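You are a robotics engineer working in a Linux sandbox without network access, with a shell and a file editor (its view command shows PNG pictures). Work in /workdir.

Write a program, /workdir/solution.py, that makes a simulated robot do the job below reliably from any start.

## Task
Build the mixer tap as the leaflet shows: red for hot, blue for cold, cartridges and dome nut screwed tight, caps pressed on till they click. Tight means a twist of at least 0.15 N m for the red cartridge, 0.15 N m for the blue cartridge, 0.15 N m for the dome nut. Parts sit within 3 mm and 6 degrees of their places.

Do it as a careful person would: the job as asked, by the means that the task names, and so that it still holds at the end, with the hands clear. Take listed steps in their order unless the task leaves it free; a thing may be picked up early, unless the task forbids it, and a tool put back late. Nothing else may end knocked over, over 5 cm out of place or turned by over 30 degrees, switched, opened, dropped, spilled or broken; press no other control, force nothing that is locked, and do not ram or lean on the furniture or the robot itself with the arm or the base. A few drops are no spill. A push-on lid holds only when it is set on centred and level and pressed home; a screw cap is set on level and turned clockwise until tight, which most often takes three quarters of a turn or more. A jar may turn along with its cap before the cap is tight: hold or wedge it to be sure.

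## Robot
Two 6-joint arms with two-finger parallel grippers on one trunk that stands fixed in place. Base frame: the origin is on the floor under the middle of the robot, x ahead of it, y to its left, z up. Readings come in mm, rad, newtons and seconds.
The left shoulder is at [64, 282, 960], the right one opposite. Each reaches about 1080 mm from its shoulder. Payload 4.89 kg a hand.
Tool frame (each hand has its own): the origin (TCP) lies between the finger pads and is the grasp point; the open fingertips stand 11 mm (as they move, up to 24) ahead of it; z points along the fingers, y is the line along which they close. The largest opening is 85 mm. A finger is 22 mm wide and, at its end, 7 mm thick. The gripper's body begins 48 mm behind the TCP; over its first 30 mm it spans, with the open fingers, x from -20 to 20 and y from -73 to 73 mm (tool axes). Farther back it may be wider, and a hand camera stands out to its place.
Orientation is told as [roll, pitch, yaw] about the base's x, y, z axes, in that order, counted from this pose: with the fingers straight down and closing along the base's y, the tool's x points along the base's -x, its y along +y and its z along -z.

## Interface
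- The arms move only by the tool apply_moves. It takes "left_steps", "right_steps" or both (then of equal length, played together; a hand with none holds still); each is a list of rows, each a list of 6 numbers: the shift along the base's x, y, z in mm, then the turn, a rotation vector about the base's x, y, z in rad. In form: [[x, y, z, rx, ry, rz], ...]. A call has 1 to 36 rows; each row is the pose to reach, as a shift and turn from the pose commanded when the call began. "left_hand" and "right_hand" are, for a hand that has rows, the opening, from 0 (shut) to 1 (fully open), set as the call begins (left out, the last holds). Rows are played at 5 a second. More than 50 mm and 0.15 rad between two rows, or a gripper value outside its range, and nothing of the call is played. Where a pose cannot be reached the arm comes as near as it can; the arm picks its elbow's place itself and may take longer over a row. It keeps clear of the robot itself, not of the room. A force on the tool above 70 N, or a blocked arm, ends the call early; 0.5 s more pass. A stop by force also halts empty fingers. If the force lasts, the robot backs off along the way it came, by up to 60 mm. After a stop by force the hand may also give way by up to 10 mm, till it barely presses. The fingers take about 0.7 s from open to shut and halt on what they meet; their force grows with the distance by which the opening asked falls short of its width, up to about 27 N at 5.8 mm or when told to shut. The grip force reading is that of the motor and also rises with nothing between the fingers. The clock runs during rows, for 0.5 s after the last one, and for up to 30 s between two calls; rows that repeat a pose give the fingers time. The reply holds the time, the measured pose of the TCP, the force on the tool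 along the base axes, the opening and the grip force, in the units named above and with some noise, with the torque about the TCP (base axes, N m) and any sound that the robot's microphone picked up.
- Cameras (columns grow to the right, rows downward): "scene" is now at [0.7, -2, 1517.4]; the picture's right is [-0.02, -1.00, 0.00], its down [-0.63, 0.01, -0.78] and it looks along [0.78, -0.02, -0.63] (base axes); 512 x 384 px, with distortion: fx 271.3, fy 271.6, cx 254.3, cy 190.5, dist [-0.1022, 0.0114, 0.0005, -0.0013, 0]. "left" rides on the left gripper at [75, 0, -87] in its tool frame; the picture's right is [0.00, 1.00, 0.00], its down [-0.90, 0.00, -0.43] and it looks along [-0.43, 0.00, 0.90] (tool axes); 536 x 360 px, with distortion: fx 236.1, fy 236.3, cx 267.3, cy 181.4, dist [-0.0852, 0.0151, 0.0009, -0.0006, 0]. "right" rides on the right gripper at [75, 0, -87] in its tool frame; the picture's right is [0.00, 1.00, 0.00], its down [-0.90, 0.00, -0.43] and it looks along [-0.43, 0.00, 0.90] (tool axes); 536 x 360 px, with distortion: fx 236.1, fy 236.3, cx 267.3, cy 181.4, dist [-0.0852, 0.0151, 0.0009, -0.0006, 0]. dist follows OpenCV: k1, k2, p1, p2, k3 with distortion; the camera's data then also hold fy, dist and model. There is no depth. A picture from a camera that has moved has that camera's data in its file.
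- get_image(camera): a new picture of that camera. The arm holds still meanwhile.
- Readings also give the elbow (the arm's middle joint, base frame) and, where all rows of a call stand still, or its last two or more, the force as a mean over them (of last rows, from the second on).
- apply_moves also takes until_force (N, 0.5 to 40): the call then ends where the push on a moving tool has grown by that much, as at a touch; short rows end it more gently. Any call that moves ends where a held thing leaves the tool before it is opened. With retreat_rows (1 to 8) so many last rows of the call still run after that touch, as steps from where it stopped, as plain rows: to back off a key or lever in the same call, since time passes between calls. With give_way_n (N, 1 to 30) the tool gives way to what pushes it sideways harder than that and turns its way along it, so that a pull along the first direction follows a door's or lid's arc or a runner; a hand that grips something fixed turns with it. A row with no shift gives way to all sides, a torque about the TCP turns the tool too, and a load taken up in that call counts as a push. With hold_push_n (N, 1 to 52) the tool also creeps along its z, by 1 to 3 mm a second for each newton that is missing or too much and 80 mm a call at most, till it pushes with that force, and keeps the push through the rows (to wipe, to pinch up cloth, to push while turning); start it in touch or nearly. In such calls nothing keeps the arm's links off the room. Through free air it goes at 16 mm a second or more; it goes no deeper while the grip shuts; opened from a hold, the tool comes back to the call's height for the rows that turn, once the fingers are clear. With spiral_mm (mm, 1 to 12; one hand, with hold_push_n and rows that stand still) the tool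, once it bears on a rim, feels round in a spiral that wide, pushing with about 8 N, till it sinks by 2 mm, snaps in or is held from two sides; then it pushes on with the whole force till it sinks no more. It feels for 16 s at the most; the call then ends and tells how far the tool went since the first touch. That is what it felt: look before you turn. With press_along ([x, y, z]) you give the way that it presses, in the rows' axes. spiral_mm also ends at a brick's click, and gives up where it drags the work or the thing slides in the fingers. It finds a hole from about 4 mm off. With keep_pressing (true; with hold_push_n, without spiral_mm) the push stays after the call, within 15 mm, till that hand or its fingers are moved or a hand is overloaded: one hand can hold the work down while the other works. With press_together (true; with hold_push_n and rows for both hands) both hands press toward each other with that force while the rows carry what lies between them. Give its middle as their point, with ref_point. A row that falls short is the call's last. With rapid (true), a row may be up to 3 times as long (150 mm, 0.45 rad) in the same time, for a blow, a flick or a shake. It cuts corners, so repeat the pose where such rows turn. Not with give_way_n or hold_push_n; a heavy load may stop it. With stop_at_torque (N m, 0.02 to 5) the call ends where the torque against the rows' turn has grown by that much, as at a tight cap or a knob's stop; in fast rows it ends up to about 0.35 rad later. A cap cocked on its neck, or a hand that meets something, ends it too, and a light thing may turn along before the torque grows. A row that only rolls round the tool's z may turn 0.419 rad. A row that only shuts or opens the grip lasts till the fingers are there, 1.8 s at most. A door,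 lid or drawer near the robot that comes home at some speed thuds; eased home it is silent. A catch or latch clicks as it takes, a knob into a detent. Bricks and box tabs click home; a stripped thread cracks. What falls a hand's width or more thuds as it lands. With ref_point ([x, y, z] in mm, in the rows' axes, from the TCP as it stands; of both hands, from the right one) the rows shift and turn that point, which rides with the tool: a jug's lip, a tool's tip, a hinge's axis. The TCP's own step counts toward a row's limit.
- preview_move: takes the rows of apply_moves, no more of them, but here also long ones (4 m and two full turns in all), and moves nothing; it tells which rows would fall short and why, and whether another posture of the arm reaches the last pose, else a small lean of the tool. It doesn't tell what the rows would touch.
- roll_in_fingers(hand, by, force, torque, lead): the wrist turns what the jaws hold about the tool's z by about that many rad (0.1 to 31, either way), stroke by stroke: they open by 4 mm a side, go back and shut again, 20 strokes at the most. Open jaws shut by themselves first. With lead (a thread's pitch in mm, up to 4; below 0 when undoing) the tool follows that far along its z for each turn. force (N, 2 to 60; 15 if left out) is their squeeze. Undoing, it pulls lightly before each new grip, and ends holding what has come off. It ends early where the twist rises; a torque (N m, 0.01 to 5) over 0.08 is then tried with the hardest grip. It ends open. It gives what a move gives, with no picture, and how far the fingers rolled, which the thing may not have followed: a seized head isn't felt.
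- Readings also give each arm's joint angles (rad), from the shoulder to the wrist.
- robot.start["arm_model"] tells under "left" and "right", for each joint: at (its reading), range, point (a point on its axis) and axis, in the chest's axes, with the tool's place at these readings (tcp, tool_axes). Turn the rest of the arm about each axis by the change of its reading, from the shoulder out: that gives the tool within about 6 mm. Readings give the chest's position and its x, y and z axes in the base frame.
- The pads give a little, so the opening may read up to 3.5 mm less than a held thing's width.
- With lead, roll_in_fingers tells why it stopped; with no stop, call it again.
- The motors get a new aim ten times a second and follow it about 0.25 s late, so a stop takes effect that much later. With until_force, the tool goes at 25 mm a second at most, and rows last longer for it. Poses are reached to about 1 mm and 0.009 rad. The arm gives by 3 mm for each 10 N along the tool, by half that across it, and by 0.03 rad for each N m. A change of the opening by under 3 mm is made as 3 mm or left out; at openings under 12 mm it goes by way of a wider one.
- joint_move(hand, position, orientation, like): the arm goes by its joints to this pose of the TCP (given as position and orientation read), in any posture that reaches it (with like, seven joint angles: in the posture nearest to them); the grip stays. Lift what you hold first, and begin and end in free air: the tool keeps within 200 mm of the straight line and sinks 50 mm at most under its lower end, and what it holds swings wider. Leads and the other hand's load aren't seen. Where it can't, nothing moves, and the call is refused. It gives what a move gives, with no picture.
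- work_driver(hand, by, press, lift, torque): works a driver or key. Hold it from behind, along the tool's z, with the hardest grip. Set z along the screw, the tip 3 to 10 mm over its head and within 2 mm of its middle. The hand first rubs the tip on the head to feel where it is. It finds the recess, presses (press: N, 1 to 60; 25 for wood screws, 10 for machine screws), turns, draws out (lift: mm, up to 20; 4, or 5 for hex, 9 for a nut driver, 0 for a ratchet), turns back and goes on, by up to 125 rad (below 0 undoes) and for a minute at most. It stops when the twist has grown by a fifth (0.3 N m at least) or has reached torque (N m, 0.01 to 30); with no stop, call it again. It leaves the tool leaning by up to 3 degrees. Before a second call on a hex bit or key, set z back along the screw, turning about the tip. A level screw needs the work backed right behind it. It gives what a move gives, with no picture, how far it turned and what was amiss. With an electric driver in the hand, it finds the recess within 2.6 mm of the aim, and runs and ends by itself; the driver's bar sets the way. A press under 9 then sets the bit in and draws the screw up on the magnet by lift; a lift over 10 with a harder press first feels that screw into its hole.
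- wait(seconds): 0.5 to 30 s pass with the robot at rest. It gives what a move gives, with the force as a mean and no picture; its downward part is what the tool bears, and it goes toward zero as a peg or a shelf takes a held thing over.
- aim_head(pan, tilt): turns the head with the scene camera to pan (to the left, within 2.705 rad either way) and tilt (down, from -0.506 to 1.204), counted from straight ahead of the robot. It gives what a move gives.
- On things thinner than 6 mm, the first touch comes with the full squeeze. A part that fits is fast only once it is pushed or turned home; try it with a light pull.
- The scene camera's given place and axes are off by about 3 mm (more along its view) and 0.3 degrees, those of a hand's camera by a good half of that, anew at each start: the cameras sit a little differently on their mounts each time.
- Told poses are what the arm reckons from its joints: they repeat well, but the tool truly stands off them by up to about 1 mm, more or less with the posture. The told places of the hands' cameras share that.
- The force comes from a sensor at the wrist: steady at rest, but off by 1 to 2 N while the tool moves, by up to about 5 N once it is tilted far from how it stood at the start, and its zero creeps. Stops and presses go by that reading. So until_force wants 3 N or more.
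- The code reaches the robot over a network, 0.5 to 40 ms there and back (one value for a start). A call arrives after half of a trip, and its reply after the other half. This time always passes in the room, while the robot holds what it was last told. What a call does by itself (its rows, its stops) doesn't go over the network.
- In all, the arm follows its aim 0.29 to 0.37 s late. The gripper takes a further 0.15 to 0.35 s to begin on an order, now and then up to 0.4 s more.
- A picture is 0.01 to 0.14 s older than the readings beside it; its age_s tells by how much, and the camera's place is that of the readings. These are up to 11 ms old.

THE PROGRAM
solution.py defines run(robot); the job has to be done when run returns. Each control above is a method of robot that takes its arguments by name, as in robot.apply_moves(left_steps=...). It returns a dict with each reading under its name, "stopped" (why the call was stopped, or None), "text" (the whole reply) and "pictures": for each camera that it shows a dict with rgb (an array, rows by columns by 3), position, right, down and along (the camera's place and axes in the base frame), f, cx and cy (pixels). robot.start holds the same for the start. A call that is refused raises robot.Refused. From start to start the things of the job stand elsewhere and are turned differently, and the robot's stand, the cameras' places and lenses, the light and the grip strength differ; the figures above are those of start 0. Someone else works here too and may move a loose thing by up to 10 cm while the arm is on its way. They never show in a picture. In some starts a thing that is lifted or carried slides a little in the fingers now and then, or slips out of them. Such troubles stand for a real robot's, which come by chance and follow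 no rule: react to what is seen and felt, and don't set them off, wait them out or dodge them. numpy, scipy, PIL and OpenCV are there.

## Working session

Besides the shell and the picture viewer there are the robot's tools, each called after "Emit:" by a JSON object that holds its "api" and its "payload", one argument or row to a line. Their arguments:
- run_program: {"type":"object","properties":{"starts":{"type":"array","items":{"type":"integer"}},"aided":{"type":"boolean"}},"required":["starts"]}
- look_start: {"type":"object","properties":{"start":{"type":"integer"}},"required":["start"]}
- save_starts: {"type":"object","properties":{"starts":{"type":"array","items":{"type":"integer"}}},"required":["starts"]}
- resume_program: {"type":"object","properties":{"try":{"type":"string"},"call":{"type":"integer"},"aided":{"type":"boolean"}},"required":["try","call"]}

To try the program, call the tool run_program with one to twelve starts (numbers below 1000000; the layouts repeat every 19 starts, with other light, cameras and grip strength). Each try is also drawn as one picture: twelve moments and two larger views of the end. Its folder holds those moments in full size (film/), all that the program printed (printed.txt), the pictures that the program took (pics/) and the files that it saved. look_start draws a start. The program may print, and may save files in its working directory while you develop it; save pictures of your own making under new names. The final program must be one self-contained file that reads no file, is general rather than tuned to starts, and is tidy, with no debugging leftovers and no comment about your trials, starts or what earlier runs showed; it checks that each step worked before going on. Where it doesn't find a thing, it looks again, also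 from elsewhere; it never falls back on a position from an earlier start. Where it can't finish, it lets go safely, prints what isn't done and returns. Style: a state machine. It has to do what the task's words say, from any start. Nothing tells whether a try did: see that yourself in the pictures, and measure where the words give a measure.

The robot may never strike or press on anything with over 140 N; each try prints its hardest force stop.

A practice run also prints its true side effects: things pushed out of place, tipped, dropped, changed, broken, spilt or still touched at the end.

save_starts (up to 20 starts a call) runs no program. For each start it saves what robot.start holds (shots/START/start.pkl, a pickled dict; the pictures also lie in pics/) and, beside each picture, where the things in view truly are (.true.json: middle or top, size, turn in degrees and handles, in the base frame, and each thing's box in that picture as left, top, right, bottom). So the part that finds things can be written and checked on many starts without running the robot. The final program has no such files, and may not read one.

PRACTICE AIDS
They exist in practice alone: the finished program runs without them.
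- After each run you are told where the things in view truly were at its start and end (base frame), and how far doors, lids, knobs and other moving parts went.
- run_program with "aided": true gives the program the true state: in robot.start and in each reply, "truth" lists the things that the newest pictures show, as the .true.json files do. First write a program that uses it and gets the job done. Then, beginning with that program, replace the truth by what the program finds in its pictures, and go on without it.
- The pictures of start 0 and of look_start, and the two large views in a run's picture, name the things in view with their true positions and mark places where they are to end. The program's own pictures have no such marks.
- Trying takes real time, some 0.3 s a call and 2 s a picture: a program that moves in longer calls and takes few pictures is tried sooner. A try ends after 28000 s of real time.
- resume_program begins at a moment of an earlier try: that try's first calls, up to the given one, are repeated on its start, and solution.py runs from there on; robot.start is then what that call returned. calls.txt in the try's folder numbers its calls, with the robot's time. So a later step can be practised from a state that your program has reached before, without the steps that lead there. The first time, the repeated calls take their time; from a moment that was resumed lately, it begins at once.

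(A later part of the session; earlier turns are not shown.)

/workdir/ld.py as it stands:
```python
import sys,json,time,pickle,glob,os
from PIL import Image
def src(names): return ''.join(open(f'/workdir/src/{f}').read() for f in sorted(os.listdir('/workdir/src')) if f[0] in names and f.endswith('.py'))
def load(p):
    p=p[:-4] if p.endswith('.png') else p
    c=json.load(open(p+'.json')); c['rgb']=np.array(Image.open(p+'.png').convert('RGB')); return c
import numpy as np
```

```bash
cd /workdir && cat src/c_see.py src/d_plan.py
```

```text
# ---------------------------------------------------------------- seeing


def lens_pixels(lens, points):
    """Where points, given in a camera's axes, fall in its picture."""
    depth = np.maximum(points[..., 2], 1.0)
    x, y = np.clip(points[..., 0] / depth, -1.9, 1.9), np.clip(points[..., 1] / depth, -1.9, 1.9)
    k1, k2, p1, p2, k3 = lens["dist"]
    r2 = x * x + y * y
    gain = 1 + r2 * (k1 + r2 * (k2 + r2 * k3))
    return np.stack([lens["f"] * (x * gain + 2 * p1 * x * y + p2 * (r2 + 2 * x * x)) + lens["cx"],
                     lens["fy"] * (y * gain + p1 * (r2 + 2 * y * y) + 2 * p2 * x * y) + lens["cy"]], -1)


class View:
    """A picture, with its camera's place corrected by mount (a shift in mm and a turn in mrad)."""

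    def __init__(self, picture, worktop, mount=np.zeros(6)):
        self.picture = picture
        self.rgb = np.asarray(picture["rgb"])
        axes = np.array([picture["right"], picture["down"], picture["along"]], float).T
        self.eye = np.array(picture["position"], float) - worktop * UP + axes @ mount[:3]
        self.axes = axes @ Rotation.from_rotvec(mount[3:] * 1e-3).as_matrix()

    def project(self, points):
        return lens_pixels(self.picture, (points - self.eye) @ self.axes)

    def colours(self, points):
        """The colours seen at a table of points; not a number outside the picture."""
        pixels = self.project(points).astype(np.float32)
        return cv2.remap(self.rgb.astype(np.float32), pixels[..., 0], pixels[..., 1], cv2.INTER_LINEAR,
                         borderValue=(np.nan,) * 4)


def level_grid(centre, half, step):
    ticks = np.arange(-half, half + step / 2, step)
    return np.stack([*np.meshgrid(ticks, ticks, indexing="ij"), np.zeros((len(ticks), len(ticks)))], -1) + centre


def peaks(score, size, least, most):
    """The indices of a table's highest local maxima, best first."""
    found = np.argwhere((score == ndimage.maximum_filter(score, size)) & (score > least))
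    return [tuple(index) for index in sorted(found, key=lambda index: -score[tuple(index)])[:most]]


def redness(rgb):
    return (rgb[..., 0] - rgb[..., 1:].max(-1)) / (rgb.sum(-1) + 20)


def blueness(rgb):
    return (rgb[..., 2] - rgb[..., :2].max(-1)) / (rgb.sum(-1) + 20)


def greenness(rgb):
    return (rgb[..., 1] - rgb[..., 0]) / (rgb.sum(-1) + 20)


BENCH_MIDDLE = np.array([750.0, 0.0, 0.0])
BENCH_HALF = 700.0


def find_body(view):
    """Roughly finds the body by the red and the blue dot on its plain, dark plate."""
    grid = level_grid(at_height(BENCH_MIDDLE, DOT_HEIGHT), BENCH_HALF, 2.0)
    rgb = np.nan_to_num(view.colours(grid))
    tints = [ndimage.gaussian_filter(tint(rgb), 2.5) for tint in (redness, blueness)]
    best, best_score = None, 0.0
    for red in peaks(tints[0], 11, 0.05, 25):
        for blue in peaks(tints[1], 11, 0.05, 12):
            span = grid[blue] - grid[red]
            misfit = abs(np.linalg.norm(span) - (COLD - HOT))
            if misfit > 15:
                continue
            yaw = math.atan2(span[1], span[0])
            body = Body(*(grid[red] + span / 2 + DOT_TO_AXIS * heading(yaw + math.pi / 2))[:2], yaw)
            plate = view.colours(np.array([[body.point(along, PLATE_TOP, front) for along in range(-40, 41, 8)]
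                                           for front in (55, 65, 75, 85)])).reshape(-1, 3)
            grey = plate.sum(1) + 20
            plain = np.median(np.ptp(plate, axis=1) / grey) + np.median(np.abs(grey / np.median(grey) - 1))
            score = min(tints[0][red], tints[1][blue], 0.15) + 0.15 - plain - 0.004 * misfit
            if score > best_score and np.median(grey) < 330:
                best, best_score = body, score
    return best


def dot_pixel(view, guess, tint):
    """The middle of one of the plate's dots in a picture; None unless it is seen whole."""
    centre = guess
    for half in (26, 16, 16):
        grid = level_grid(centre, half, 0.25)
        rgb = view.colours(grid)
        shade = np.nan_to_num(tint(rgb))
        core = shade > 0.6 * np.percentile(shade, 95)
        labels, count = ndimage.label(core)
        if not count or np.percentile(shade, 95) < 0.08:
            return None
        core = labels == 1 + np.argmax(np.bincount(labels.ravel())[1:])
        centre = grid[core].mean(0)
    radius = np.linalg.norm(grid - centre, axis=-1)
    if np.isnan(rgb[radius < 15]).any():
        return None
    plate, paint = np.median(rgb[(radius > 13) & (radius < 15)], axis=0), np.median(rgb[radius < 8], axis=0)
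    chroma = paint - plate - (paint - plate) @ plate / (plate @ plate) * plate
    share = np.nan_to_num((rgb - plate) @ chroma / (chroma @ chroma))
    weight = np.clip(2 * share - 0.5, 0, 1) * (radius < 14)
    centre = (grid * weight[..., None]).sum((0, 1)) / weight.sum()
    spread = np.linalg.eigvalsh(np.cov((grid - centre)[..., :2].reshape(-1, 2).T, aweights=weight.ravel()))
    sizes = 4 * np.sqrt(spread)
    return view.project(centre) if abs(sizes.mean() - DOT_SIZE) < 3 and np.ptp(sizes) < 1.0 else None


def dot_pixels(view, body):
    """Both dots in a picture, looked for where the body is believed to be and then everywhere."""
    for search in (False, True):
        guess = find_body(view) if search else body
        if guess is not None:
            pixels = [dot_pixel(view, dot, tint) for dot, tint in zip(guess.dots(), (redness, blueness))]
            if all(pixel is not None for pixel in pixels):
                return np.array(pixels)
    return None


def fit_body(view, pixels, body):
    """The body's pose that explains its dots in one picture."""
    def misfit(x):
        return np.r_[(view.project(Body(*x[:3]).dots() + x[3] * UP) - pixels).ravel(), 0.1 * x[3]]
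    fit = least_squares(misfit, np.r_[body, 0.0], x_scale=(1, 1, 0.01, 1))
    return Body(*fit.x[:3]) if np.abs(fit.fun).max() < 0.8 else None


def fit_mount(shots, body, worktop, worktop_doubt):
    """A hand camera's mount, the body's pose and the worktop's height from several pictures of the dots."""
    def misfit(x):
        seen = [View(picture, x[9], x[:6]).project(Body(*x[6:9]).dots()) - pixels for picture, pixels in shots]
        return np.r_[np.ravel(seen), 0.15 * x[:6] / (1.5, 1.5, 2.5, 4, 4, 4), 0.15 * (x[9] - worktop) / worktop_doubt]
    fit = least_squares(misfit, np.r_[np.zeros(6), body, worktop], x_scale="jac")
    return fit.x[:6], Body(*fit.x[6:9]), fit.x[9], np.abs(fit.fun).max()


def find_trays(view):
    """The middles of the green and blue-green trays."""
    grid = level_grid(at_height(BENCH_MIDDLE, TRAY_FLOOR), BENCH_HALF, 5.0)
    rgb = np.nan_to_num(view.colours(grid))
    green = greenness(rgb) > 0.08
    labels, count = ndimage.label(ndimage.binary_opening(ndimage.binary_fill_holes(green), iterations=2))
    patches = [grid[labels == label + 1] for label in range(count)]
    return [(patch.min(0) + patch.max(0)) / 2 for patch in patches if len(patch) > 500 and patch[:, 0].min() < 900]

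# ---------------------------------------------------------------- choosing poses


TILTS = np.radians([0] + [sign * size for size in (5, 10, 14, 18, 22, 26, 30, 35) for sign in (1, -1)])
ANY_YAW = np.radians(np.arange(-180, 180, 10))
FINGER_ROOM = 16.0
LEAST_GAP = 3.0

Grasp = namedtuple("Grasp", "cost arm part pose")
Strokes = namedtuple("Strokes", "cost arm tilt first last")


def grip_yaws(kind, yaw):
    if not kind.faces:
        return ANY_YAW
    across_flats = 0.0 if kind is HANDLE else math.pi / 2
    return yaw + across_flats + 2 * math.pi * np.arange(kind.faces) / kind.faces


def pose_cost(arm, pose, points, columns, rise):
    """How awkward it is to come down to a pose from rise above it; infinite where that can't be done."""
    if not arm.reaches(pose, pose.raised(rise)):
        return math.inf
    gap = clearance(pose, points, columns)
    if gap < LEAST_GAP:
        return math.inf
    return 0.6 * max(0.0, 12.0 - gap) + 0.7 * abs(arm.posture(pose)[1])


def best_pose(arm, kind, foot, hold, yaws, tilt, columns, rise):
    """The cost and the pose of the handiest of some ways to hold a part at foot."""
    points = hand_points(kind.width + FINGER_ROOM)
    poses = [holding(foot, hold, yaw, tilt) for yaw in yaws]
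    return min(((pose_cost(arm, pose, points, columns, rise), pose) for pose in poses), key=lambda pair: pair[0])


def placing_yaws(kind, body, turned):
    """The tool's yaws at which a part, held turned by so much from the tool, sits the right way round."""
    if kind is SPOUT:
        return [body.front - turned]
    return grip_yaws(kind, body.yaw - turned) if kind is HANDLE else ANY_YAW


def plan_grasp(arms, part, body, target, columns, clear):
    """The best way to take a part so that the same grip can bring it to target."""
    kind, best = part.kind, Grasp(math.inf, None, part, None)
    around = [column for column in columns if apart(column, target) > 5]
    yaws = grip_yaws(kind, part.yaw)
    for tilt in TILTS:
        hold = nominal_hold(kind, tilt)
        for arm in arms:
            for choice in (yaws[:, None] if kind is SPOUT else [yaws]):
                cost = 30 * abs(tilt)
                if cost < best.cost:
                    taking, pose = best_pose(arm, kind, part.foot, hold, choice, tilt, columns, 85 - part.foot[2])
                    placing, _ = best_pose(arm, kind, target, hold, placing_yaws(kind, body, part.yaw - pose.yaw),
                                           tilt, around, clear - target[2])
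                    if cost + taking + placing < best.cost:
                        best = Grasp(cost + taking + placing, arm, part, pose)
    return best


def stroke_end(arm, kind, foot, hold, yaw, tilt, columns, way):
    """How far round, one way or the other, the hand can swing about a part from a yaw."""
    points = hand_points(kind.width + FINGER_ROOM)
    while True:
        pose = holding(foot, hold, yaw + 0.05 * way, tilt)
        if pose_cost(arm, pose, points, columns, 10.0) == math.inf:
            return yaw
        yaw = pose.yaw


def plan_strokes(arms, holder, kind, foot, columns):
    """The arm, tilt and range of yaws with which a part is screwed home in few strokes."""
    best = Strokes(math.inf, None, 0.0, 0.0, 0.0)
    for tilt in TILTS[TILTS >= 0]:
        hold = nominal_hold(kind, tilt)
        for arm in arms:
            cost, pose = best_pose(arm, kind, foot, hold, ANY_YAW, tilt, columns, 25.0)
            if cost < math.inf:
                first, last = (stroke_end(arm, kind, foot, hold, arm.unwound(pose), tilt, columns, way) for way in (1, -1))
                if first - last > math.pi / 3:
                    cost = kind.turns / (first - last - 0.5) + 40 * tilt + 4 * (arm is not holder)
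                    best = min(best, Strokes(cost, arm, tilt, first, last), key=lambda strokes: strokes.cost)
    return best


def sees_dots(pose, body, riding, columns):
    """Whether neither the hand, its load nor the tap would hide the plate's dots from the hand's camera."""
    rims = np.array([dot + 15 * heading(a) for dot in body.dots() for a in np.arange(0, 6.2, 0.5)])
    eye = pose.at + pose.axes @ CAMERA_AT
    rays = (rims - eye) @ pose.axes @ CAMERA_AXES
    slopes = rays[:, :2] / rays[:, 2:]
    if np.abs(slopes[:, 0]).max() > 0.95 or slopes[:, 1].min() < -0.68 or slopes[:, 1].max() > 0.3:
        return False
    near = (riding - CAMERA_AT) @ CAMERA_AXES
    near = near[near[:, 2] > 20]
    if np.linalg.norm(slopes[:, None] - near[:, :2] / near[:, 2:], axis=-1).min() < 0.08:
        return False
    line = (rims + np.linspace(0, 0.6, 25)[:, None, None] * (eye - rims)).reshape(-1, 3)
    return clearance(pose, (line - pose.at) @ pose.axes, columns) > 0


def dot_lookouts(arm, near, body, riding, columns, swings=(0.0, 0.4, -0.4, 0.8, -0.8, 1.3, -1.3)):
    """Poses from which the hand's camera sees both dots, those most like near first."""
    ticks = np.arange(-160, 161, 20)
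    shifts = sorted(((dx, dy, swing) for dx in ticks for dy in ticks for swing in swings),
                    key=lambda shift: math.hypot(*shift[:2]) + 120 * abs(shift[2]))
    for dx, dy, swing in shifts:
        pose = Pose(near.at + (dx, dy, 0), near.yaw + swing, near.tilt)
        if arm.reaches(pose) and sees_dots(pose, body, riding, columns):
            yield pose


def overhead(arm, point, height):
    """A pose from which the hand's camera has a clear look down on a point."""
    yaw = arm.posture(Pose(at_height(point, height), 0.0, 0.0))[2] - 0.16 * arm.sign
    return Pose(at_height(point, height) + 30 * heading(yaw), yaw, 0.0)
```

```bash
cd /workdir && cat src/e_parts.py
```

```text
# ---------------------------------------------------------------- finding parts


ROUND, FAR, NEAR = (0.0, math.pi), (0.0, 1.4), (math.pi, 1.4)
TUBE_RADIUS = 8.5
TUBE_SLOPE = 0.52
ZOOM = 3
SIGHT = 230.0

# An edge that a part shows: a level circle or polygon, or only its arc on the far or the near side.
Rim = namedtuple("Rim", "radius height arc sides", defaults=(ROUND, 0))
# How a part looks: its edges, circles on it that have a certain paint, and the least edge score of a match.
Looks = namedtuple("Looks", "rims patches paint least")


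def lift(rgb, ground):
    return np.log((rgb.sum(-1) + 20) / (ground.sum(-1) + 20))


def is_red(rgb, ground):
    return redness(rgb) > 0.16


def is_blue(rgb, ground):
    return blueness(rgb) > 0.08


def is_grey(rgb, ground):
    return (np.ptp(rgb, axis=-1) < 0.11 * (rgb.sum(-1) + 20)) & (greenness(rgb) < 0.055)


def is_mirror(rgb, ground):
    return is_grey(rgb, ground) & (lift(rgb, ground) > 0.15) & (lift(rgb, ground).std(-1, keepdims=True) > 0.13)


def is_black(rgb, ground):
    return is_grey(rgb, ground) & (lift(rgb, ground) < -0.2)


def is_white(rgb, ground):
    return is_grey(rgb, ground) & (lift(rgb, ground) > 0.5)


def is_cream(rgb, ground):
    return (blueness(rgb) < -0.025) & (blueness(rgb) > -0.16) & (redness(rgb) < 0.08) & (lift(rgb, ground) > 0.45)


CARTRIDGE_RIMS = (Rim(4.0, 64.5), Rim(10.6, 27.0, NEAR), Rim(13.2, 19.0, FAR, 6), Rim(13.0, 10.5, NEAR, 6))
CAP_RIMS = (Rim(9.7, 10.8), Rim(9.3, 0.0, NEAR))
CAP_PATCHES = (Rim(2, 13), Rim(6, 12))

# Where two kinds match at one place, the earlier one is taken.
LOOKS = {
    RED_CARTRIDGE: Looks(CARTRIDGE_RIMS, (Rim(8, 28),), is_red, 0.27),
    BLUE_CARTRIDGE: Looks(CARTRIDGE_RIMS, (Rim(8, 28),), is_blue, 0.27),
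    HANDLE: Looks((Rim(4.7, 22.2), Rim(20.3, 20.7, FAR, 8), Rim(22.4, 10.7, NEAR, 8)), (Rim(12, 21),), is_cream, 0.42),
    RING: Looks((Rim(17.9, 4.7, FAR), Rim(17.6, -0.3, NEAR), Rim(10.6, 5.0)), (Rim(14, 5),), is_white, 0.42),
    COVER: Looks((Rim(5.2, 28.0), Rim(19.8, 26.5)), (Rim(12, 27),), is_grey, 0.42),
    SPOUT: Looks((Rim(17.6, 36.0), Rim(11.8, 36.0)), (Rim(14.5, 36),), is_grey, 0.24),
    RED_CAP: Looks(CAP_RIMS, CAP_PATCHES, is_red, 0.32),
    BLUE_CAP: Looks(CAP_RIMS, CAP_PATCHES, is_blue, 0.32),
    SEAL: Looks((Rim(4.3, 8.3), Rim(9.3, 7.3, FAR), Rim(9.5, 1.7, NEAR)), (Rim(7, 8),), is_black, 0.34),
    NUT: Looks((Rim(12.8, 17.7, FAR), Rim(14.3, 14.8)), (Rim(4, 21), Rim(8, 19)), is_mirror, 0.26),
}


def rim_points(rim, feet, yaws, eye, count):
    """Points along a rim for each of some feet and yaws."""
    middle, half = rim.arc
    away = np.arctan2(feet[:, 1] - eye[1], feet[:, 0] - eye[0])[:, None]
    angles = away + middle + np.linspace(-half, half, int(count * half / math.pi), endpoint=rim.arc != ROUND)
    radii = rim.radius / (np.cos(wrap(angles - np.reshape(yaws, (-1, 1)), 2 * math.pi / rim.sides)) if rim.sides else 1)
    return feet[:, None] + np.stack([radii * np.cos(angles), radii * np.sin(angles), 0 * angles + rim.height], -1)


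def tube_lines(foot, yaws, eye):
    """The two outlines of the spout's arm for each of some yaws."""
    offsets = np.linspace(35, 110, 16)[:, None]
    ways = np.array([heading(yaw) for yaw in yaws])[:, None] + TUBE_SLOPE * UP
    axis = foot + UP + offsets * ways
    across = np.cross(axis - eye, ways)
    across *= TUBE_RADIUS / np.linalg.norm(across, axis=-1, keepdims=True)
    return [axis + across, axis - across]


class Finder:
    """Matches the parts' edges and paints against a hand camera's picture, leaving out the hand itself."""

    def __init__(self, view, opening):
        self.view = view
        tone = np.log(cv2.resize(view.rgb, None, fx=ZOOM, fy=ZOOM, interpolation=cv2.INTER_CUBIC) + np.float32(15))
        tone = cv2.GaussianBlur(tone, (0, 0), 0.75 * ZOOM)
        dx, dy = (cv2.Sobel(tone, -1, *order, scale=ZOOM / 8) for order in ((1, 0), (0, 1)))
        free = np.ones(tone.shape[:2], np.float32)
        for piece in hand_pieces(opening):
            corners = lens_pixels(view.picture, (piece - CAMERA_AT) @ CAMERA_AXES)
            cv2.fillConvexPoly(free, cv2.convexHull(np.int32(corners * ZOOM + 1)), 0)
        free[[0, -1]], free[:, [0, -1]] = 0, 0
        self.slopes = np.dstack([(dx * dx).mean(-1), (dx * dy).mean(-1), (dy * dy).mean(-1), free]) * free[..., None]

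    def at(self, pixels):
        column, row = np.moveaxis((pixels * ZOOM + ZOOM / 2).astype(int), -1, 0)
        return self.slopes[row.clip(0, self.slopes.shape[0] - 1), column.clip(0, self.slopes.shape[1] - 1)]

    def shows(self, points):
        return self.at(self.view.project(points))[..., 3] > 0

    def edge_score(self, lines):
        """How well the picture's edges run along all of some lines: near 0 for chance, and 1 at best."""
        scores = []
        for line in lines:
            pixels = self.view.project(line)
            xx, xy, yy, free = np.moveaxis(self.at(pixels), -1, 0)
            tx, ty = np.moveaxis(np.gradient(pixels, axis=-2), -1, 0)
            along = np.abs(xx * tx * tx + 2 * xy * tx * ty + yy * ty * ty) / (tx * tx + ty * ty + 1e-9)
            along, across = np.sqrt(along), np.sqrt(np.abs(xx + yy - along))
            scores.append(((across - along) / (across + along + 0.1)).mean(-1) / np.maximum(free.mean(-1), 0.6))
        return 0.7 * np.mean(scores, axis=0) + 0.3 * np.min(scores, axis=0)

    def score(self, kind, feet, yaws=None, count=48):
        """The edge score of a part at each of some feet; without yaws its polygons count as circles."""
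        rims = [rim._replace(radius=rim.radius * 1.04, sides=0) if rim.sides and yaws is None else rim
                for rim in LOOKS[kind].rims]
        return self.edge_score([rim_points(rim, feet, yaws, self.view.eye, count) for rim in rims])

    def colours(self, rims, feet, count=8):
        pixels = self.view.project(np.hstack([rim_points(rim, feet, 0.0, self.view.eye, count) for rim in rims]))
        column, row = np.moveaxis((pixels + 0.5).astype(int), -1, 0)
        height, width, _ = self.view.rgb.shape
        return self.view.rgb[row.clip(0, height - 1), column.clip(0, width - 1)].astype(float)

    def ground(self, kind, feet):
        return self.colours([Rim(kind.width / 2 + 9, 0)], feet, 12)

    def painted(self, kind, feet):
        looks = LOOKS[kind]
        ground = np.median(self.ground(kind, feet), axis=1, keepdims=True)
        return looks.paint(self.colours(looks.patches, feet), ground).mean(-1) > 0.6

    def best_yaw(self, kind, foot):
        """The yaw that fits a part at foot best, and its score."""
        if kind is SPOUT:
            yaws = np.radians(np.arange(0, 360, 0.5))
            scores = self.edge_score(tube_lines(foot, yaws, self.view.eye))
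        else:
            yaws = np.radians(np.arange(0, 360 / kind.faces))
            scores = self.score(kind, np.tile(foot, (len(yaws), 1)), yaws, 96)
        return yaws[np.argmax(scores)], scores.max()

    def refine(self, kind, foot, reach):
        """The best match for a part within reach of foot."""
        yaw = None
        for half, step in ((reach, 1.0), (1.2, 0.2)):
            feet = level_grid(foot, half, step).reshape(-1, 3)
            scores = self.score(kind, feet, yaw)
            foot = feet[np.argmax(scores)]
            yaw = self.best_yaw(kind, foot)[0] if kind.faces else 0.0
        return Part(kind, foot, yaw, scores.max())

    def matches(self, kind, centre, half, least):
        """The matches for a kind of part around centre, best first."""
        grid = level_grid(centre, half, 2.0)
        feet, scores = grid.reshape(-1, 3), np.zeros(grid.shape[:2])
        tried = np.flatnonzero(self.shows(feet + LOOKS[kind].patches[0].height * UP))
        tried = tried[self.painted(kind, feet[tried])]
        scores.flat[tried] = self.score(kind, feet[tried], count=24)
        found = [self.refine(kind, grid[index], 2.0) for index in peaks(scores, 7, 0.5 * least, 12)]
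        found = [part for part in found if part.score > least and self.painted(kind, part.foot[None])[0]]
        return sorted(found, key=lambda part: -part.score)

    def grounded(self, part, body):
        """The match, moved along the line of sight to the height of what it stands on."""
        kind, feet = part.kind, part.foot[None]
        if body.underlies(part.foot):
            height = PLATE_TOP
        elif np.mean(greenness(self.ground(kind, feet)) > 0.03) > 0.3:
            on_stand = kind is RING and np.median(greenness(self.colours([Rim(4, 5)], feet))) < 0.03
            height = kind.rest if on_stand else TRAY_FLOOR
        else:
            height = 0.0
        if height == part.foot[2]:
            return part
        sight = part.foot + LOOKS[kind].patches[0].height * UP - self.view.eye
        return self.refine(kind, part.foot + sight * (height - part.foot[2]) / sight[2], 2.0)

    def parts(self, body):
        """All loose parts in sight."""
        found = []
        for kind, looks in LOOKS.items():
            for part in self.matches(kind, at_height(self.view.eye, kind.rest), SIGHT, looks.least):
                part = self.grounded(part, body)
                taken = body.columns() + [column for other in found for column in other.columns()]
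                painted_on = kind in CAPS and min(apart(part.foot, dot) for dot in body.dots()) < 8
                armless = kind is SPOUT and self.best_yaw(kind, part.foot)[1] < looks.least
                if not (painted_on or armless or any(apart(part.foot, c) < c[2] + kind.width / 4 for c in taken)):
                    found.append(part)
        return found

    def would_show(self, part):
        """Whether a part's place lies in plain sight."""
        outline = [(x + side * 1.5 * radius, y + way * 1.5 * radius, top)
                   for x, y, radius, top in part.columns() for side in (-1, 1) for way in (-1, 1)]
        return apart(part.foot, self.view.eye) < 0.7 * SIGHT and self.shows(np.array(outline)).all()

    def find_again(self, part, reach):
        """The match for a known part near its place, or None."""
        kind, least = part.kind, 0.7 * LOOKS[part.kind].least
        for seen in self.matches(kind, part.foot, reach, least):
            if kind is SPOUT and self.best_yaw(kind, seen.foot)[1] < LOOKS[kind].least:
                seen.yaw = part.yaw
            return seen
        return None

    def sees_seal(self, foot):
        """Whether a valve's bore shows rubber rather than brass."""
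        return np.median(blueness(self.colours([Rim(7, 8, FAR)], foot[None], 24))) > -0.17
```

```bash
cd /workdir && cat src/f_job.py src/z_dev.py
```

```text
# ---------------------------------------------------------------- the job


class State(Enum):
    SURVEY = auto()
    CHOOSE = auto()
    SEARCH = auto()
    PICK = auto()
    CARRY = auto()
    INSERT = auto()
    CLICK = auto()
    START_THREAD = auto()
    SCREW = auto()
    RELEASE = auto()
    CHECK = auto()
    FINISH = auto()
    GIVE_UP = auto()
    END = auto()


class Job:
    def __init__(self, robot):
        self.robot = robot
        self.arms = [Arm(robot, "left"), Arm(robot, "right")]
        self.body = None
        self.loose = []
        self.stands = []
        self.done = 0
        self.grasp = None
        self.hold = None
        self.turned = 0.0
        self.placing = None
        self.screwed = 0.0
        self.tries = 0

    def run(self):
        state = State.SURVEY
        while state is not State.END:
            try:
                state = getattr(self, state.name.lower())()
            except (Trouble, self.robot.Refused) as trouble:
                print(f"{state.name}: {trouble}")
                state = State.END if state is State.GIVE_UP else State.GIVE_UP

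    # -- what is where

    @property
    def step(self):
        return LEAFLET[self.done]

    @property
    def kind(self):
        return self.step.kind

    @property
    def target(self):
        """Where the hand takes the present part's foot."""
        return self.body.point(self.step.place, self.step.seat + self.kind.short)

    @property
    def foot(self):
        """Where the held part's foot is."""
        return self.arm.position + self.arm.axes @ self.hold

    def seated(self, step):
        return Part(step.kind, self.body.point(step.place, step.seat), self.body.front)

    def columns(self, without=None):
        parts = [self.seated(step) for step in LEAFLET[:self.done]] + [p for p in self.loose if p is not without]
        return self.body.columns() + self.stands + [column for part in parts for column in part.columns()]

    def around_target(self):
        return [column for column in self.columns() if apart(column, self.target) > 5]

    @property
    def clear(self):
        """The height above which nothing stands."""
        return max(column[3] for column in self.columns()) + 12

    def aloft(self, pose):
        return pose.level_with(self.clear + 36)

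    def riding(self):
        """Points of the hand and of what it holds, in the tool's axes."""
        points = [finger_points(self.arm.opening)]
        if self.hold is not None:
            axes = Pose(None, 0.0, self.grasp.pose.tilt).axes
            points += [self.hold + (offset * heading(self.turned) + radius * heading(a) + height * UP) @ axes
                       for offset, radius, top in self.kind.columns for a in np.arange(0, 6.2, 0.4)
                       for height in np.linspace(top - 20 if offset else 0, top, 4)]
        return np.vstack(points)

    # -- helpers

    def use(self, arm):
        for other in self.arms:
            if other is not arm:
                other.park()
        self.arm = arm

    def fly(self, goal, **options):
        """Rises clear of everything and goes to a pose up there."""
        start = self.arm.pose
        rise = [self.aloft(start)] if start.at[2] < self.clear + 33 else []
        self.arm.travel(*rise, goal, **options)

    def measure_body(self, near):
        """Measures the body with the working hand, from as near to a pose as it can; gives the picture."""
        tried = []
        for pose in dot_lookouts(self.arm, self.aloft(near), self.body, self.riding(), self.columns()):
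            if all(apart(pose.at, other.at) + 100 * abs(pose.yaw - other.yaw) > 60 for other in tried):
                tried.append(pose)
                self.fly(pose)
                view = self.arm.look()
                pixels = dot_pixels(view, self.body)
                body = None if pixels is None else fit_body(view, pixels, self.body)
                if body is not None:
                    self.body = body
                    return view
                if len(tried) == 5:
                    break
        raise Trouble("the body's dots can't be seen")

    def calibrate(self, arm):
        """Finds how the hand's camera sits, and how high the worktop is for this arm."""
        self.use(arm)
        middle = at_height(self.body.dots().mean(0), 165)
        bearing = arm.posture(Pose(middle, 0.0, 0.0))[2]
        shots = []
        for roll in (-2.5, -1.25, 0.0, 1.25, 2.5):
            near = Pose(middle + 40 * heading(bearing + roll), bearing + roll, 0.0)
            pose = next(dot_lookouts(arm, near, self.body, finger_points(0), self.columns(), (0, 0.4, -0.4)), None)
            if pose is not None:
                self.fly(pose, opening=0)
                view = arm.look()
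                pixels = dot_pixels(view, self.body)
                if pixels is not None:
                    shots.append((view.picture, pixels))
        if len(shots) < 3:
            raise Trouble("too few pictures of the body's dots")
        _, self.body, worktop, misfit = fit_mount(shots, self.body, arm.worktop, 30.0)
        arm.set_worktop(worktop)
        self.touch_plate()
        arm.mount, self.body, _, misfit = fit_mount(shots, self.body, arm.worktop, 0.01)
        print("misfit", misfit, len(shots))
        return misfit

    def touch_plate(self):
        arm, spot = self.arm, self.body.point(POST, PLATE_TOP, 80)
        for tilt in TILTS:
            corner = np.array([math.copysign(FINGER_HALF_WIDTH, tilt) * (tilt != 0), 0.0, tip_length(0)])
            cost, pose = best_pose(arm, SEAL, spot, corner, ANY_YAW, tilt, self.columns(), 100.0)
            if cost < math.inf:
                self.fly(self.aloft(pose))
                arm.travel(pose.raised(12))
                if arm.feel(pose.raised(-10), 1.0, 4):
                    arm.set_worktop(arm.worktop + (arm.position + arm.axes @ corner)[2] - PLATE_TOP)
                    return
        raise Trouble("the plate was not felt")

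    def scan(self, point):
        """Looks down on a spot and notes the loose parts there."""
        self.use(min(self.arms, key=lambda arm: -arm.sign * point[1]))
        self.fly(overhead(self.arm, point, 200), opening=0)
        self.note(find_parts(self.arm.look()))

    def note(self, parts):
        for part in parts:
            if all(apart(part.foot, other.foot) > 15 for other in self.loose):
                self.loose.append(part)

    def holds(self):
        return self.kind.width - 8 < self.arm.opening < self.kind.width + 5

    def lost(self):
        print(f"The {self.kind.name} is not in the fingers.")
        self.hold = None
        return State.SEARCH

    # -- states

    def survey(self):
        scene = View(self.robot.start["pictures"]["scene"], USUAL_WORKTOP)
        self.body = find_body(scene)
        for arm in self.arms:
            self.calibrate(arm)
        for tray in reversed(find_trays(scene)):
            self.scan(tray)
        return State.CHOOSE

    def choose(self):
        self.tries += 1
        if self.tries > 8:
            raise Trouble(f"the {self.kind.name} would not go on")
        grasps = [plan_grasp(self.arms, part, self.body, self.target, self.columns(part), self.clear)
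                  for part in self.loose if part.kind is self.kind]
        if not grasps:
            return State.SEARCH
        self.grasp = min(grasps, key=lambda grasp: grasp.cost)
        if self.grasp.arm is None:
            raise Trouble(f"no hand can take the {self.kind.name}")
        self.use(self.grasp.arm)
        return State.PICK

    def search(self):
        self.scan(self.arm.position)
        return State.CHOOSE

    def pick(self):
        arm, kind, part = self.arm, self.kind, self.grasp.part
        yaw, tilt = self.grasp.pose.yaw, self.grasp.pose.tilt
        hold = nominal_hold(kind, tilt)
        drop = kind.columns[0][2] + 12 - kind.grip if kind is SPOUT else kind.height + 12 - kind.grip
        self.fly(self.aloft(self.grasp.pose), opening=kind.width + FINGER_ROOM)
        for reach in (25, 8):
            seen = refind(arm.look(), part, reach)
            if seen is None:
                self.loose.remove(part)
                return State.SEARCH
            moved = apart(seen.foot, part.foot)
            yaw += wrap(seen.yaw - part.yaw, 2 * math.pi / kind.faces) if kind.faces else 0.0
            part.foot, part.yaw = seen.foot, seen.yaw
            if moved > 8:
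                return State.CHOOSE
            pose = holding(part.foot, hold, yaw, tilt)
            if reach > 8:
                arm.travel(pose.raised(drop))
        arm.travel(pose.raised(drop - 8))
        if arm.feel(pose, 5.0, 6):
            print(f"The fingers met something at the {kind.name}.")
            return State.CHOOSE
        arm.settle()
        arm.set_fingers(0)
        if not self.holds():
            arm.set_fingers(kind.width + FINGER_ROOM)
            return State.CHOOSE
        self.hold = (part.foot - arm.position) @ arm.axes * (1, 0, 1)
        self.turned = part.yaw - arm.pose.yaw
        self.loose.remove(part)
        if kind is SPOUT:
            self.stands = [(x, y, radius, 42) for x, y, radius, _ in part.columns()]
        self.first_look = arm.look()
        arm.go(pose.raised(40 if kind is SPOUT else 12), stride=6)
        return State.CARRY

    def place_pose(self):
        tilt = self.grasp.pose.tilt
        cost, pose = best_pose(self.arm, self.kind, self.target, self.hold, placing_yaws(self.kind, self.body, self.turned),
                               tilt, self.around_target(), self.step.mouth + 8 - self.target[2])
        if cost == math.inf:
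            raise Trouble(f"the hand can't bring the {self.kind.name} to its place")
        return pose

    def carry(self):
        self.measure_body(self.place_pose())
        if not self.holds():
            return self.lost()
        self.placing = self.place_pose()
        return State.INSERT

    def insert(self):
        arm, step, target = self.arm, self.step, self.target
        hover = self.placing.raised(step.mouth + 7 - target[2])
        self.fly(self.aloft(hover))
        arm.travel(hover, stride=20)
        if not self.holds():
            return self.lost()
        arm.look()
        arm.snapped = False
        entry = max(step.mouth - 12 - target[2], -2.0)
        if not arm.feel(self.placing.raised(entry), 1.5, 5) and entry > 0:
            arm.feel(self.placing.raised(-1.0 if self.kind is not RING else 0.0), 3.0, 5)
        if self.foot[2] > target[2] + 1.5 and self.kind is not SEAL:
            print("spiral", (self.foot - target).round(1))
            arm.feel_round()
        if self.foot[2] > target[2] + 4:
            self.tries += 1
            if self.tries > 4:
                raise Trouble(f"the {self.kind.name} would not go on")
            return State.CARRY
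        if self.kind.turns:
            return State.START_THREAD
        return State.CLICK if self.kind in (RED_CAP, BLUE_CAP) else State.RELEASE

    def click(self):
        arm = self.arm
        if not arm.snapped:
            arm.feel(arm.pose.raised(-16), 1.0, 20)
        if arm.snapped:
            return State.RELEASE
        raise Trouble("no click")

    def thread_foot(self, axis, screwed):
        return at_height(axis, self.step.seat + max(self.kind.short - screwed * THREAD_PITCH / (2 * math.pi), 0.0))

    def swing(self, axis, hold, last, tilt, sinking, **options):
        """Swings the hand about a part's axis to the yaw last; gives whether it was stopped and how far it went."""
        arm = self.arm
        first = arm.unwound(arm.pose)
        path = [holding(axis + sinking * (yaw - first) * UP, hold, yaw, tilt)
                for yaw in np.linspace(first, last, int(abs(last - first) / 0.005) + 2)[1:]]
        stopped = arm.follow(path, **options)
        return stopped, first - arm.unwound(arm.pose)

    def start_thread(self):
        arm, tilt, foot = self.arm, self.grasp.pose.tilt, self.foot
        last = stroke_end(arm, self.kind, foot, self.hold, arm.unwound(arm.pose), tilt, self.around_target(), -1)
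        _, self.screwed = self.swing(foot, self.hold, last, tilt, THREAD_PITCH / (2 * math.pi), turn=0.1, stop_at_torque=0.15)
        pulled = arm.feel(arm.pose.raised(5), 0.7, 4)
        print("pull", pulled, round(self.screwed, 2))
        if not pulled:
            arm.feel(arm.pose.raised(-7), 1.0, 4)
        arm.set_fingers(self.kind.width + FINGER_ROOM)
        self.hold = None
        return State.SCREW

    def screw(self):
        kind = self.kind
        flats = self.arm.pose.yaw
        strokes = plan_strokes(self.arms, self.arm, kind, self.target, self.around_target())
        if strokes.arm is None:
            raise Trouble(f"no hand can turn the {kind.name}")
        hold, tilt = nominal_hold(kind, strokes.tilt), strokes.tilt
        if strokes.arm is not self.arm or abs(tilt - self.arm.pose.tilt) > 0.02:
            self.use(strokes.arm)
            entry = holding(self.thread_foot(self.target, self.screwed), hold, (strokes.first + strokes.last) / 2, tilt)
            self.measure_body(entry)
            entry = holding(self.thread_foot(self.target, self.screwed), hold, entry.yaw, tilt)
            self.fly(self.aloft(entry), opening=kind.width + FINGER_ROOM)
            self.arm.travel(entry, until_force=6)
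        arm, snug = self.arm, False
        while self.screwed < 1.5 * kind.turns:
            foot = self.thread_foot(self.target, self.screwed)
            first = min(strokes.first, strokes.last + 3.0) if snug else strokes.first
            first -= (first - flats) % (math.pi / 3) if kind.faces else 0.0
            self.swing(foot, hold, first, tilt, 0.0)
            arm.settle()
            arm.set_fingers(0)
            last = max(strokes.last, first - 1.0) if snug else strokes.last
            stopped, turned = self.swing(foot, hold, last, tilt, THREAD_PITCH / (2 * math.pi),
                                         turn=0.03 if snug else 0.1, stop_at_torque=0.26 if snug else 0.13)
            self.screwed += turned
            flats, loaded = arm.pose.yaw, arm.twist_about(foot)
            arm.set_fingers(kind.width + FINGER_ROOM)
            twist = abs(loaded - arm.twist_about(foot))
            print("stroke", round(self.screwed, 2), stopped, round(twist, 3))
            if snug and stopped and twist > 0.19:
                return State.CHECK
            snug = stopped
        raise Trouble(f"the {kind.name} does not tighten")

    def release(self):
        self.arm.set_fingers(self.kind.width + 12)
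        self.hold = None
        return State.CHECK

    def check(self):
        self.arm.travel(self.aloft(self.arm.pose), stride=20)
        self.arm.look()
        self.done += 1
        self.tries = 0
        return State.CHOOSE if self.done < len(LEAFLET) else State.FINISH

    def finish(self):
        for arm in self.arms:
            arm.park()
        print("The tap is built.")
        return State.END

    def give_up(self):
        print("Not done:", ", ".join(step.kind.name for step in LEAFLET[self.done:]))
        return State.END


def run(robot):
    Job(robot).run()

# ================= dev
import json
KINDS = {k.name: k for k in (SEAL, RED_CARTRIDGE, BLUE_CARTRIDGE, COVER, HANDLE, RED_CAP, BLUE_CAP, RING, SPOUT, NUT)}
LOG = []; PICS = {}; CUR = {}
def truth_parts(truth):
    out = []
    for t in truth or []:
        if t['name'] in KINDS:
            k = KINDS[t['name']]; y = math.radians(t.get('yaw', 0)); p = at_height(t['centre'], t['foot_top_z'][0] - 860)
            if k is SPOUT: y -= math.pi / 2; p -= 66 * heading(y); p[2] += 1
            if abs(p[2] - k.rest) < 2: p[2] = k.rest
            out.append(Part(k, p, y))
    return out
if TRUTH:
    def find_parts(view):
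        return [p for p in truth_parts(CUR['truth']) if p.foot[2] < 25]
    def refind(view, part, reach):
        c = [p for p in truth_parts(CUR['truth']) if p.kind is part.kind and apart(p.foot, part.foot) < reach]
        return c[0] if c else None
class Spy:
    def __init__(s, robot):
        s.r = robot; s.start = robot.start; s.Refused = robot.Refused; s.n = CALL0; s.last = {}
    def get_image(s, camera):
        r = s.r.get_image(camera=camera); s.n += 1
        CUR['truth'] = r.get('truth'); job = CUR['job']; arm = job.arm
        PICS[len(PICS)] = dict(camera=camera, truth=r.get('truth'), mount=arm.mount.tolist(), worktop=arm.worktop, state=CUR.get('state'),
            done=job.done, at=arm.position.tolist(), axes=arm.axes.tolist(), w=arm.opening, hold=None if job.hold is None else list(job.hold), turned=job.turned,
            body=None if job.body is None else list(job.body), loose=[(p.kind.name, list(p.foot), p.yaw) for p in job.loose])
        msg = ''
        if job.done < len(LEAFLET) and r.get('truth'):
            c = [t for t in r['truth'] if t['name'] == job.kind.name]
            if c:
                t = min(c, key=lambda t: apart(t['centre'], arm.position))
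                rel = (np.array(t['centre']) - arm.position - arm.worktop * UP) @ arm.axes
                msg = f"{t['name']} {t['centre']} yaw {t.get('yaw')} tilt {t.get('tilt')} rel {rel.round(1)}"
        LOG.append(f"{s.n} pic #{len(PICS) - 1} {msg}")
        return r
    def __getattr__(s, name):
        def call(**kw):
            r = getattr(s.r, name)(**kw); s.n += 1
            h = 'left' if 'left_steps' in kw else 'right'
            rows = kw.get(h + '_steps', [[]])
            opts = {k: (round(v, 2) if isinstance(v, float) else v) for k, v in kw.items() if not k.endswith('_steps') and k != 'press_along'}
            extra = [l[:150] for l in r['text'].split('\n') if not l.startswith(('stopped', 'left_', 'right_', 't:', 'chest', 'head', 'left joints', 'right joints'))]
            LOG.append(f"{s.n} t{r['t']} {h[0]} {len(rows)}r {np.round(rows[-1], 2).tolist()} {opts or ''} > {r[h + '_position']} {r[h + '_orientation']} F{r[h + '_ft_force']} T{r[h + '_wrist_torque']} w{r[h + '_grip_width']} {(r['stopped'] or '')[:110]} {extra or ''}")
            return r
        return call
_print = print
def print(*a):
    _print(*a); LOG.append('# ' + ' '.join(map(str, a)))
def _wrap_state(name):
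    f = getattr(Job, name)
    def g(self):
        CUR['state'] = name
        LOG.append(f"== {name} {self.done} {self.kind.name if self.done < len(LEAFLET) else ''}")
        if name == 'choose': pickle.dump(dict(n=self.robot.n, body=tuple(self.body), done=self.done, stands=self.stands, loose=[(p.kind.name, p.foot, p.yaw) for p in self.loose], arms=[(a.mount, a.worktop) for a in self.arms]), open(f'state_{self.robot.n}.pkl', 'wb'))
        r = f(self)
        if name == 'survey': print('cal', [(a.mount.round(1).tolist(), round(a.worktop, 2)) for a in self.arms], np.round(self.body, 2), len(self.loose))
        if name == 'choose' and r is State.PICK: LOG.append(f"   {self.arm.side} yaw {self.grasp.pose.yaw:.2f} tilt {math.degrees(self.grasp.pose.tilt):.0f}")
        if name == 'insert' and self.hold is not None: print('insert', self.kind.name, self.arm.side[0], round(math.degrees(self.grasp.pose.tilt)), (self.foot - self.target).round(1), r.name)
        return r
    setattr(Job, name, g)
import pickle
for _s in State:
    if _s is not State.END: _wrap_state(_s.name.lower())
def run(robot):
    job = CUR['job'] = Job(Spy(robot))
    job.done = FIRST
    try:
        job.run()
    finally:
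        open('log.txt', 'w').write('\n'.join(LOG)); json.dump(PICS, open('pics.json', 'w'))
```

```bash
cd /workdir && ls && ls runs 2>/dev/null | tail -30; cat pj.py ds.py t_parts.py
```

```text
__pycache__
ba.py
ba2.py
build.sh
chk.py
core.py
cstat.py
ds.py
exp_head.py
geo.py
ld.py
lib0.py
mos.py
pics
pj.py
plan19.py
reach.py
rect.py
rims.py
runs
shots
slides.py
solution.py
src
start0
sum.py
t_bore.py
t_coarse.py
t_fine.py
t_hand.py
t_mask.py
t_parts.py
tr8.py
002_start0
003_start1
004_start8
005_start8
006_start8
007_start8
008_start8
009_start8
010_start8
011_start8
012_start13
012_start2
013_start0
013_start1
013_start14
013_start3
013_start4
013_start5
014_start0
014_start14
014_start2
014_start3
# helper: list pictures of a run in order with their pics.json entry
from ld import *
import numpy as np
def pics(run):
    d=f'/workdir/runs/{run}'
    J=json.load(open(d+'/pics.json'))
    files=sorted([f for f in os.listdir(d+'/pics') if f.endswith('.png') and not f.startswith('000_')],key=lambda f:int(f.split('_')[0]))
    out=[]; k=0
    for f in files:
        c=json.load(open(d+'/pics/'+f[:-4]+'.json'))
        for i in range(k,len(J)):
            e=J[str(i)]
            if e['camera'] in f and (e['camera']=='scene' or np.linalg.norm(np.array(e['at'])+[0,0,e['worktop']]+np.array(e['axes'])@[75,0,-87]-c['position'])<6):
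                e['file']=d+'/pics/'+f; e['i']=i; e['run']=run; out.append(e); k=i+1; break
    return out
# data set of pictures with truth
from pj import *
exec(src('abcd'))
KINDS = {k.name: k for k in (SEAL, RED_CARTRIDGE, BLUE_CARTRIDGE, COVER, HANDLE, RED_CAP, BLUE_CAP, RING, SPOUT, NUT)}
def truth_parts(truth,KINDS=KINDS):
    out = []
    for t in truth or []:
        if t['name'] in KINDS:
            k = KINDS[t['name']]; y = math.radians(t.get('yaw', 0)); p = at_height(t['centre'], t['foot_top_z'][0] - 860)
            if k.name=='swivel spout': y -= math.pi / 2; p -= 66 * heading(y); p[2] += 1
            if abs(p[2] - k.rest) < 2: p[2] = k.rest
            q=Part(k, p, y); q.tilt=t.get('tilt',0); out.append(q)
    return out
def entries(runs):
    out=[]
    for r in runs:
        P=[e for e in pics(r) if e['camera']!='scene']
        cal={}
        for e in P:
            if e['state']!='survey' or any(e['mount']): cal[e['camera']]=(e['mount'],e['worktop'])
        for e in P:
            if e['camera'] in cal: e['mount'],e['worktop2']=cal[e['camera']]; out.append(e)
    return out
def view_of(e,V=View): return V(load(e['file']),e['worktop2'],np.array(e['mount']))
RUNS=sorted(r for r in os.listdir('/workdir/runs') if r[:3]>='013' and os.path.exists(f'/workdir/runs/{r}/pics.json'))
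def crop(v,p,half,s):
    u=v.project(p); M=np.array([[-s,0,half+s*u[0]],[0,-s,half+s*u[1]]],float)
    im=cv2.warpAffine(v.rgb,M,(2*half,2*half),flags=cv2.INTER_CUBIC)
    return (255*(im/255.)**0.7).astype(np.uint8).copy(),M
from ds import *
exec(src('e'))
from multiprocessing import Pool
cv2.setNumThreads(1)
E=[e for e in entries([r for r in RUNS if not sys.argv[1:] or r[:3] in sys.argv[1:]]) if e['at'][2]>150 and e['hold'] is None and e['truth']]
E=[e for e in E if e['state'] in('survey','search') and e['at'][2]>190]+[e for e in E if e['state']=='pick'][1::2]
def one(e):
    v=view_of(e); f=Finder(v,e['w']); T=truth_parts(e['truth']); out=[]
    C=f.parts(Body(*e['body']))
    for p in C:
        near=[t for t in T if np.linalg.norm(t.foot-p.foot)<4.5 and t.kind is p.kind]
        other=[t['name'] for t in e['truth'] if apart(t['centre'],p.foot)<(25 if t['name'] in KINDS else 0.5*max(t.get('size',[20,20])[:2]))]
        out.append((p.kind.name,bool(near),p.score,e['run'],e['i'],p.foot.round(),other[:2]))
    for t in T:
        if t.foot[2]<20 and f.would_show(t) and all(np.linalg.norm(t.foot-p.foot)>=4.5 or p.kind is not t.kind for p in C):
            out.append((t.kind.name,'miss',f.refine(t.kind,t.foot,2).score,e['run'],e['i'],t.foot.round(),bool(f.painted(t.kind,t.foot[None])[0])))
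    return out
t0=time.time()
with Pool(2) as P: O=sum(P.map(one,E),[])
print(len(E),time.time()-t0)
pickle.dump(O,open('/tmp/O.pkl','wb'))
for k in LOOKS:
    t=sorted(o[2] for o in O if o[0]==k.name and o[1] is True); F=sorted([o for o in O if o[0]==k.name and o[1] is False],key=lambda o:-o[2]); M=[o for o in O if o[0]==k.name and o[1]=='miss']
    print(k.name,'true',len(t),np.round(np.percentile(t,[0,10,50]),2),'false',len(F),'miss',len(M))
    for o in F[:4]+M[:3]: print('    ',o[1],round(o[2],2),*o[3:])
```

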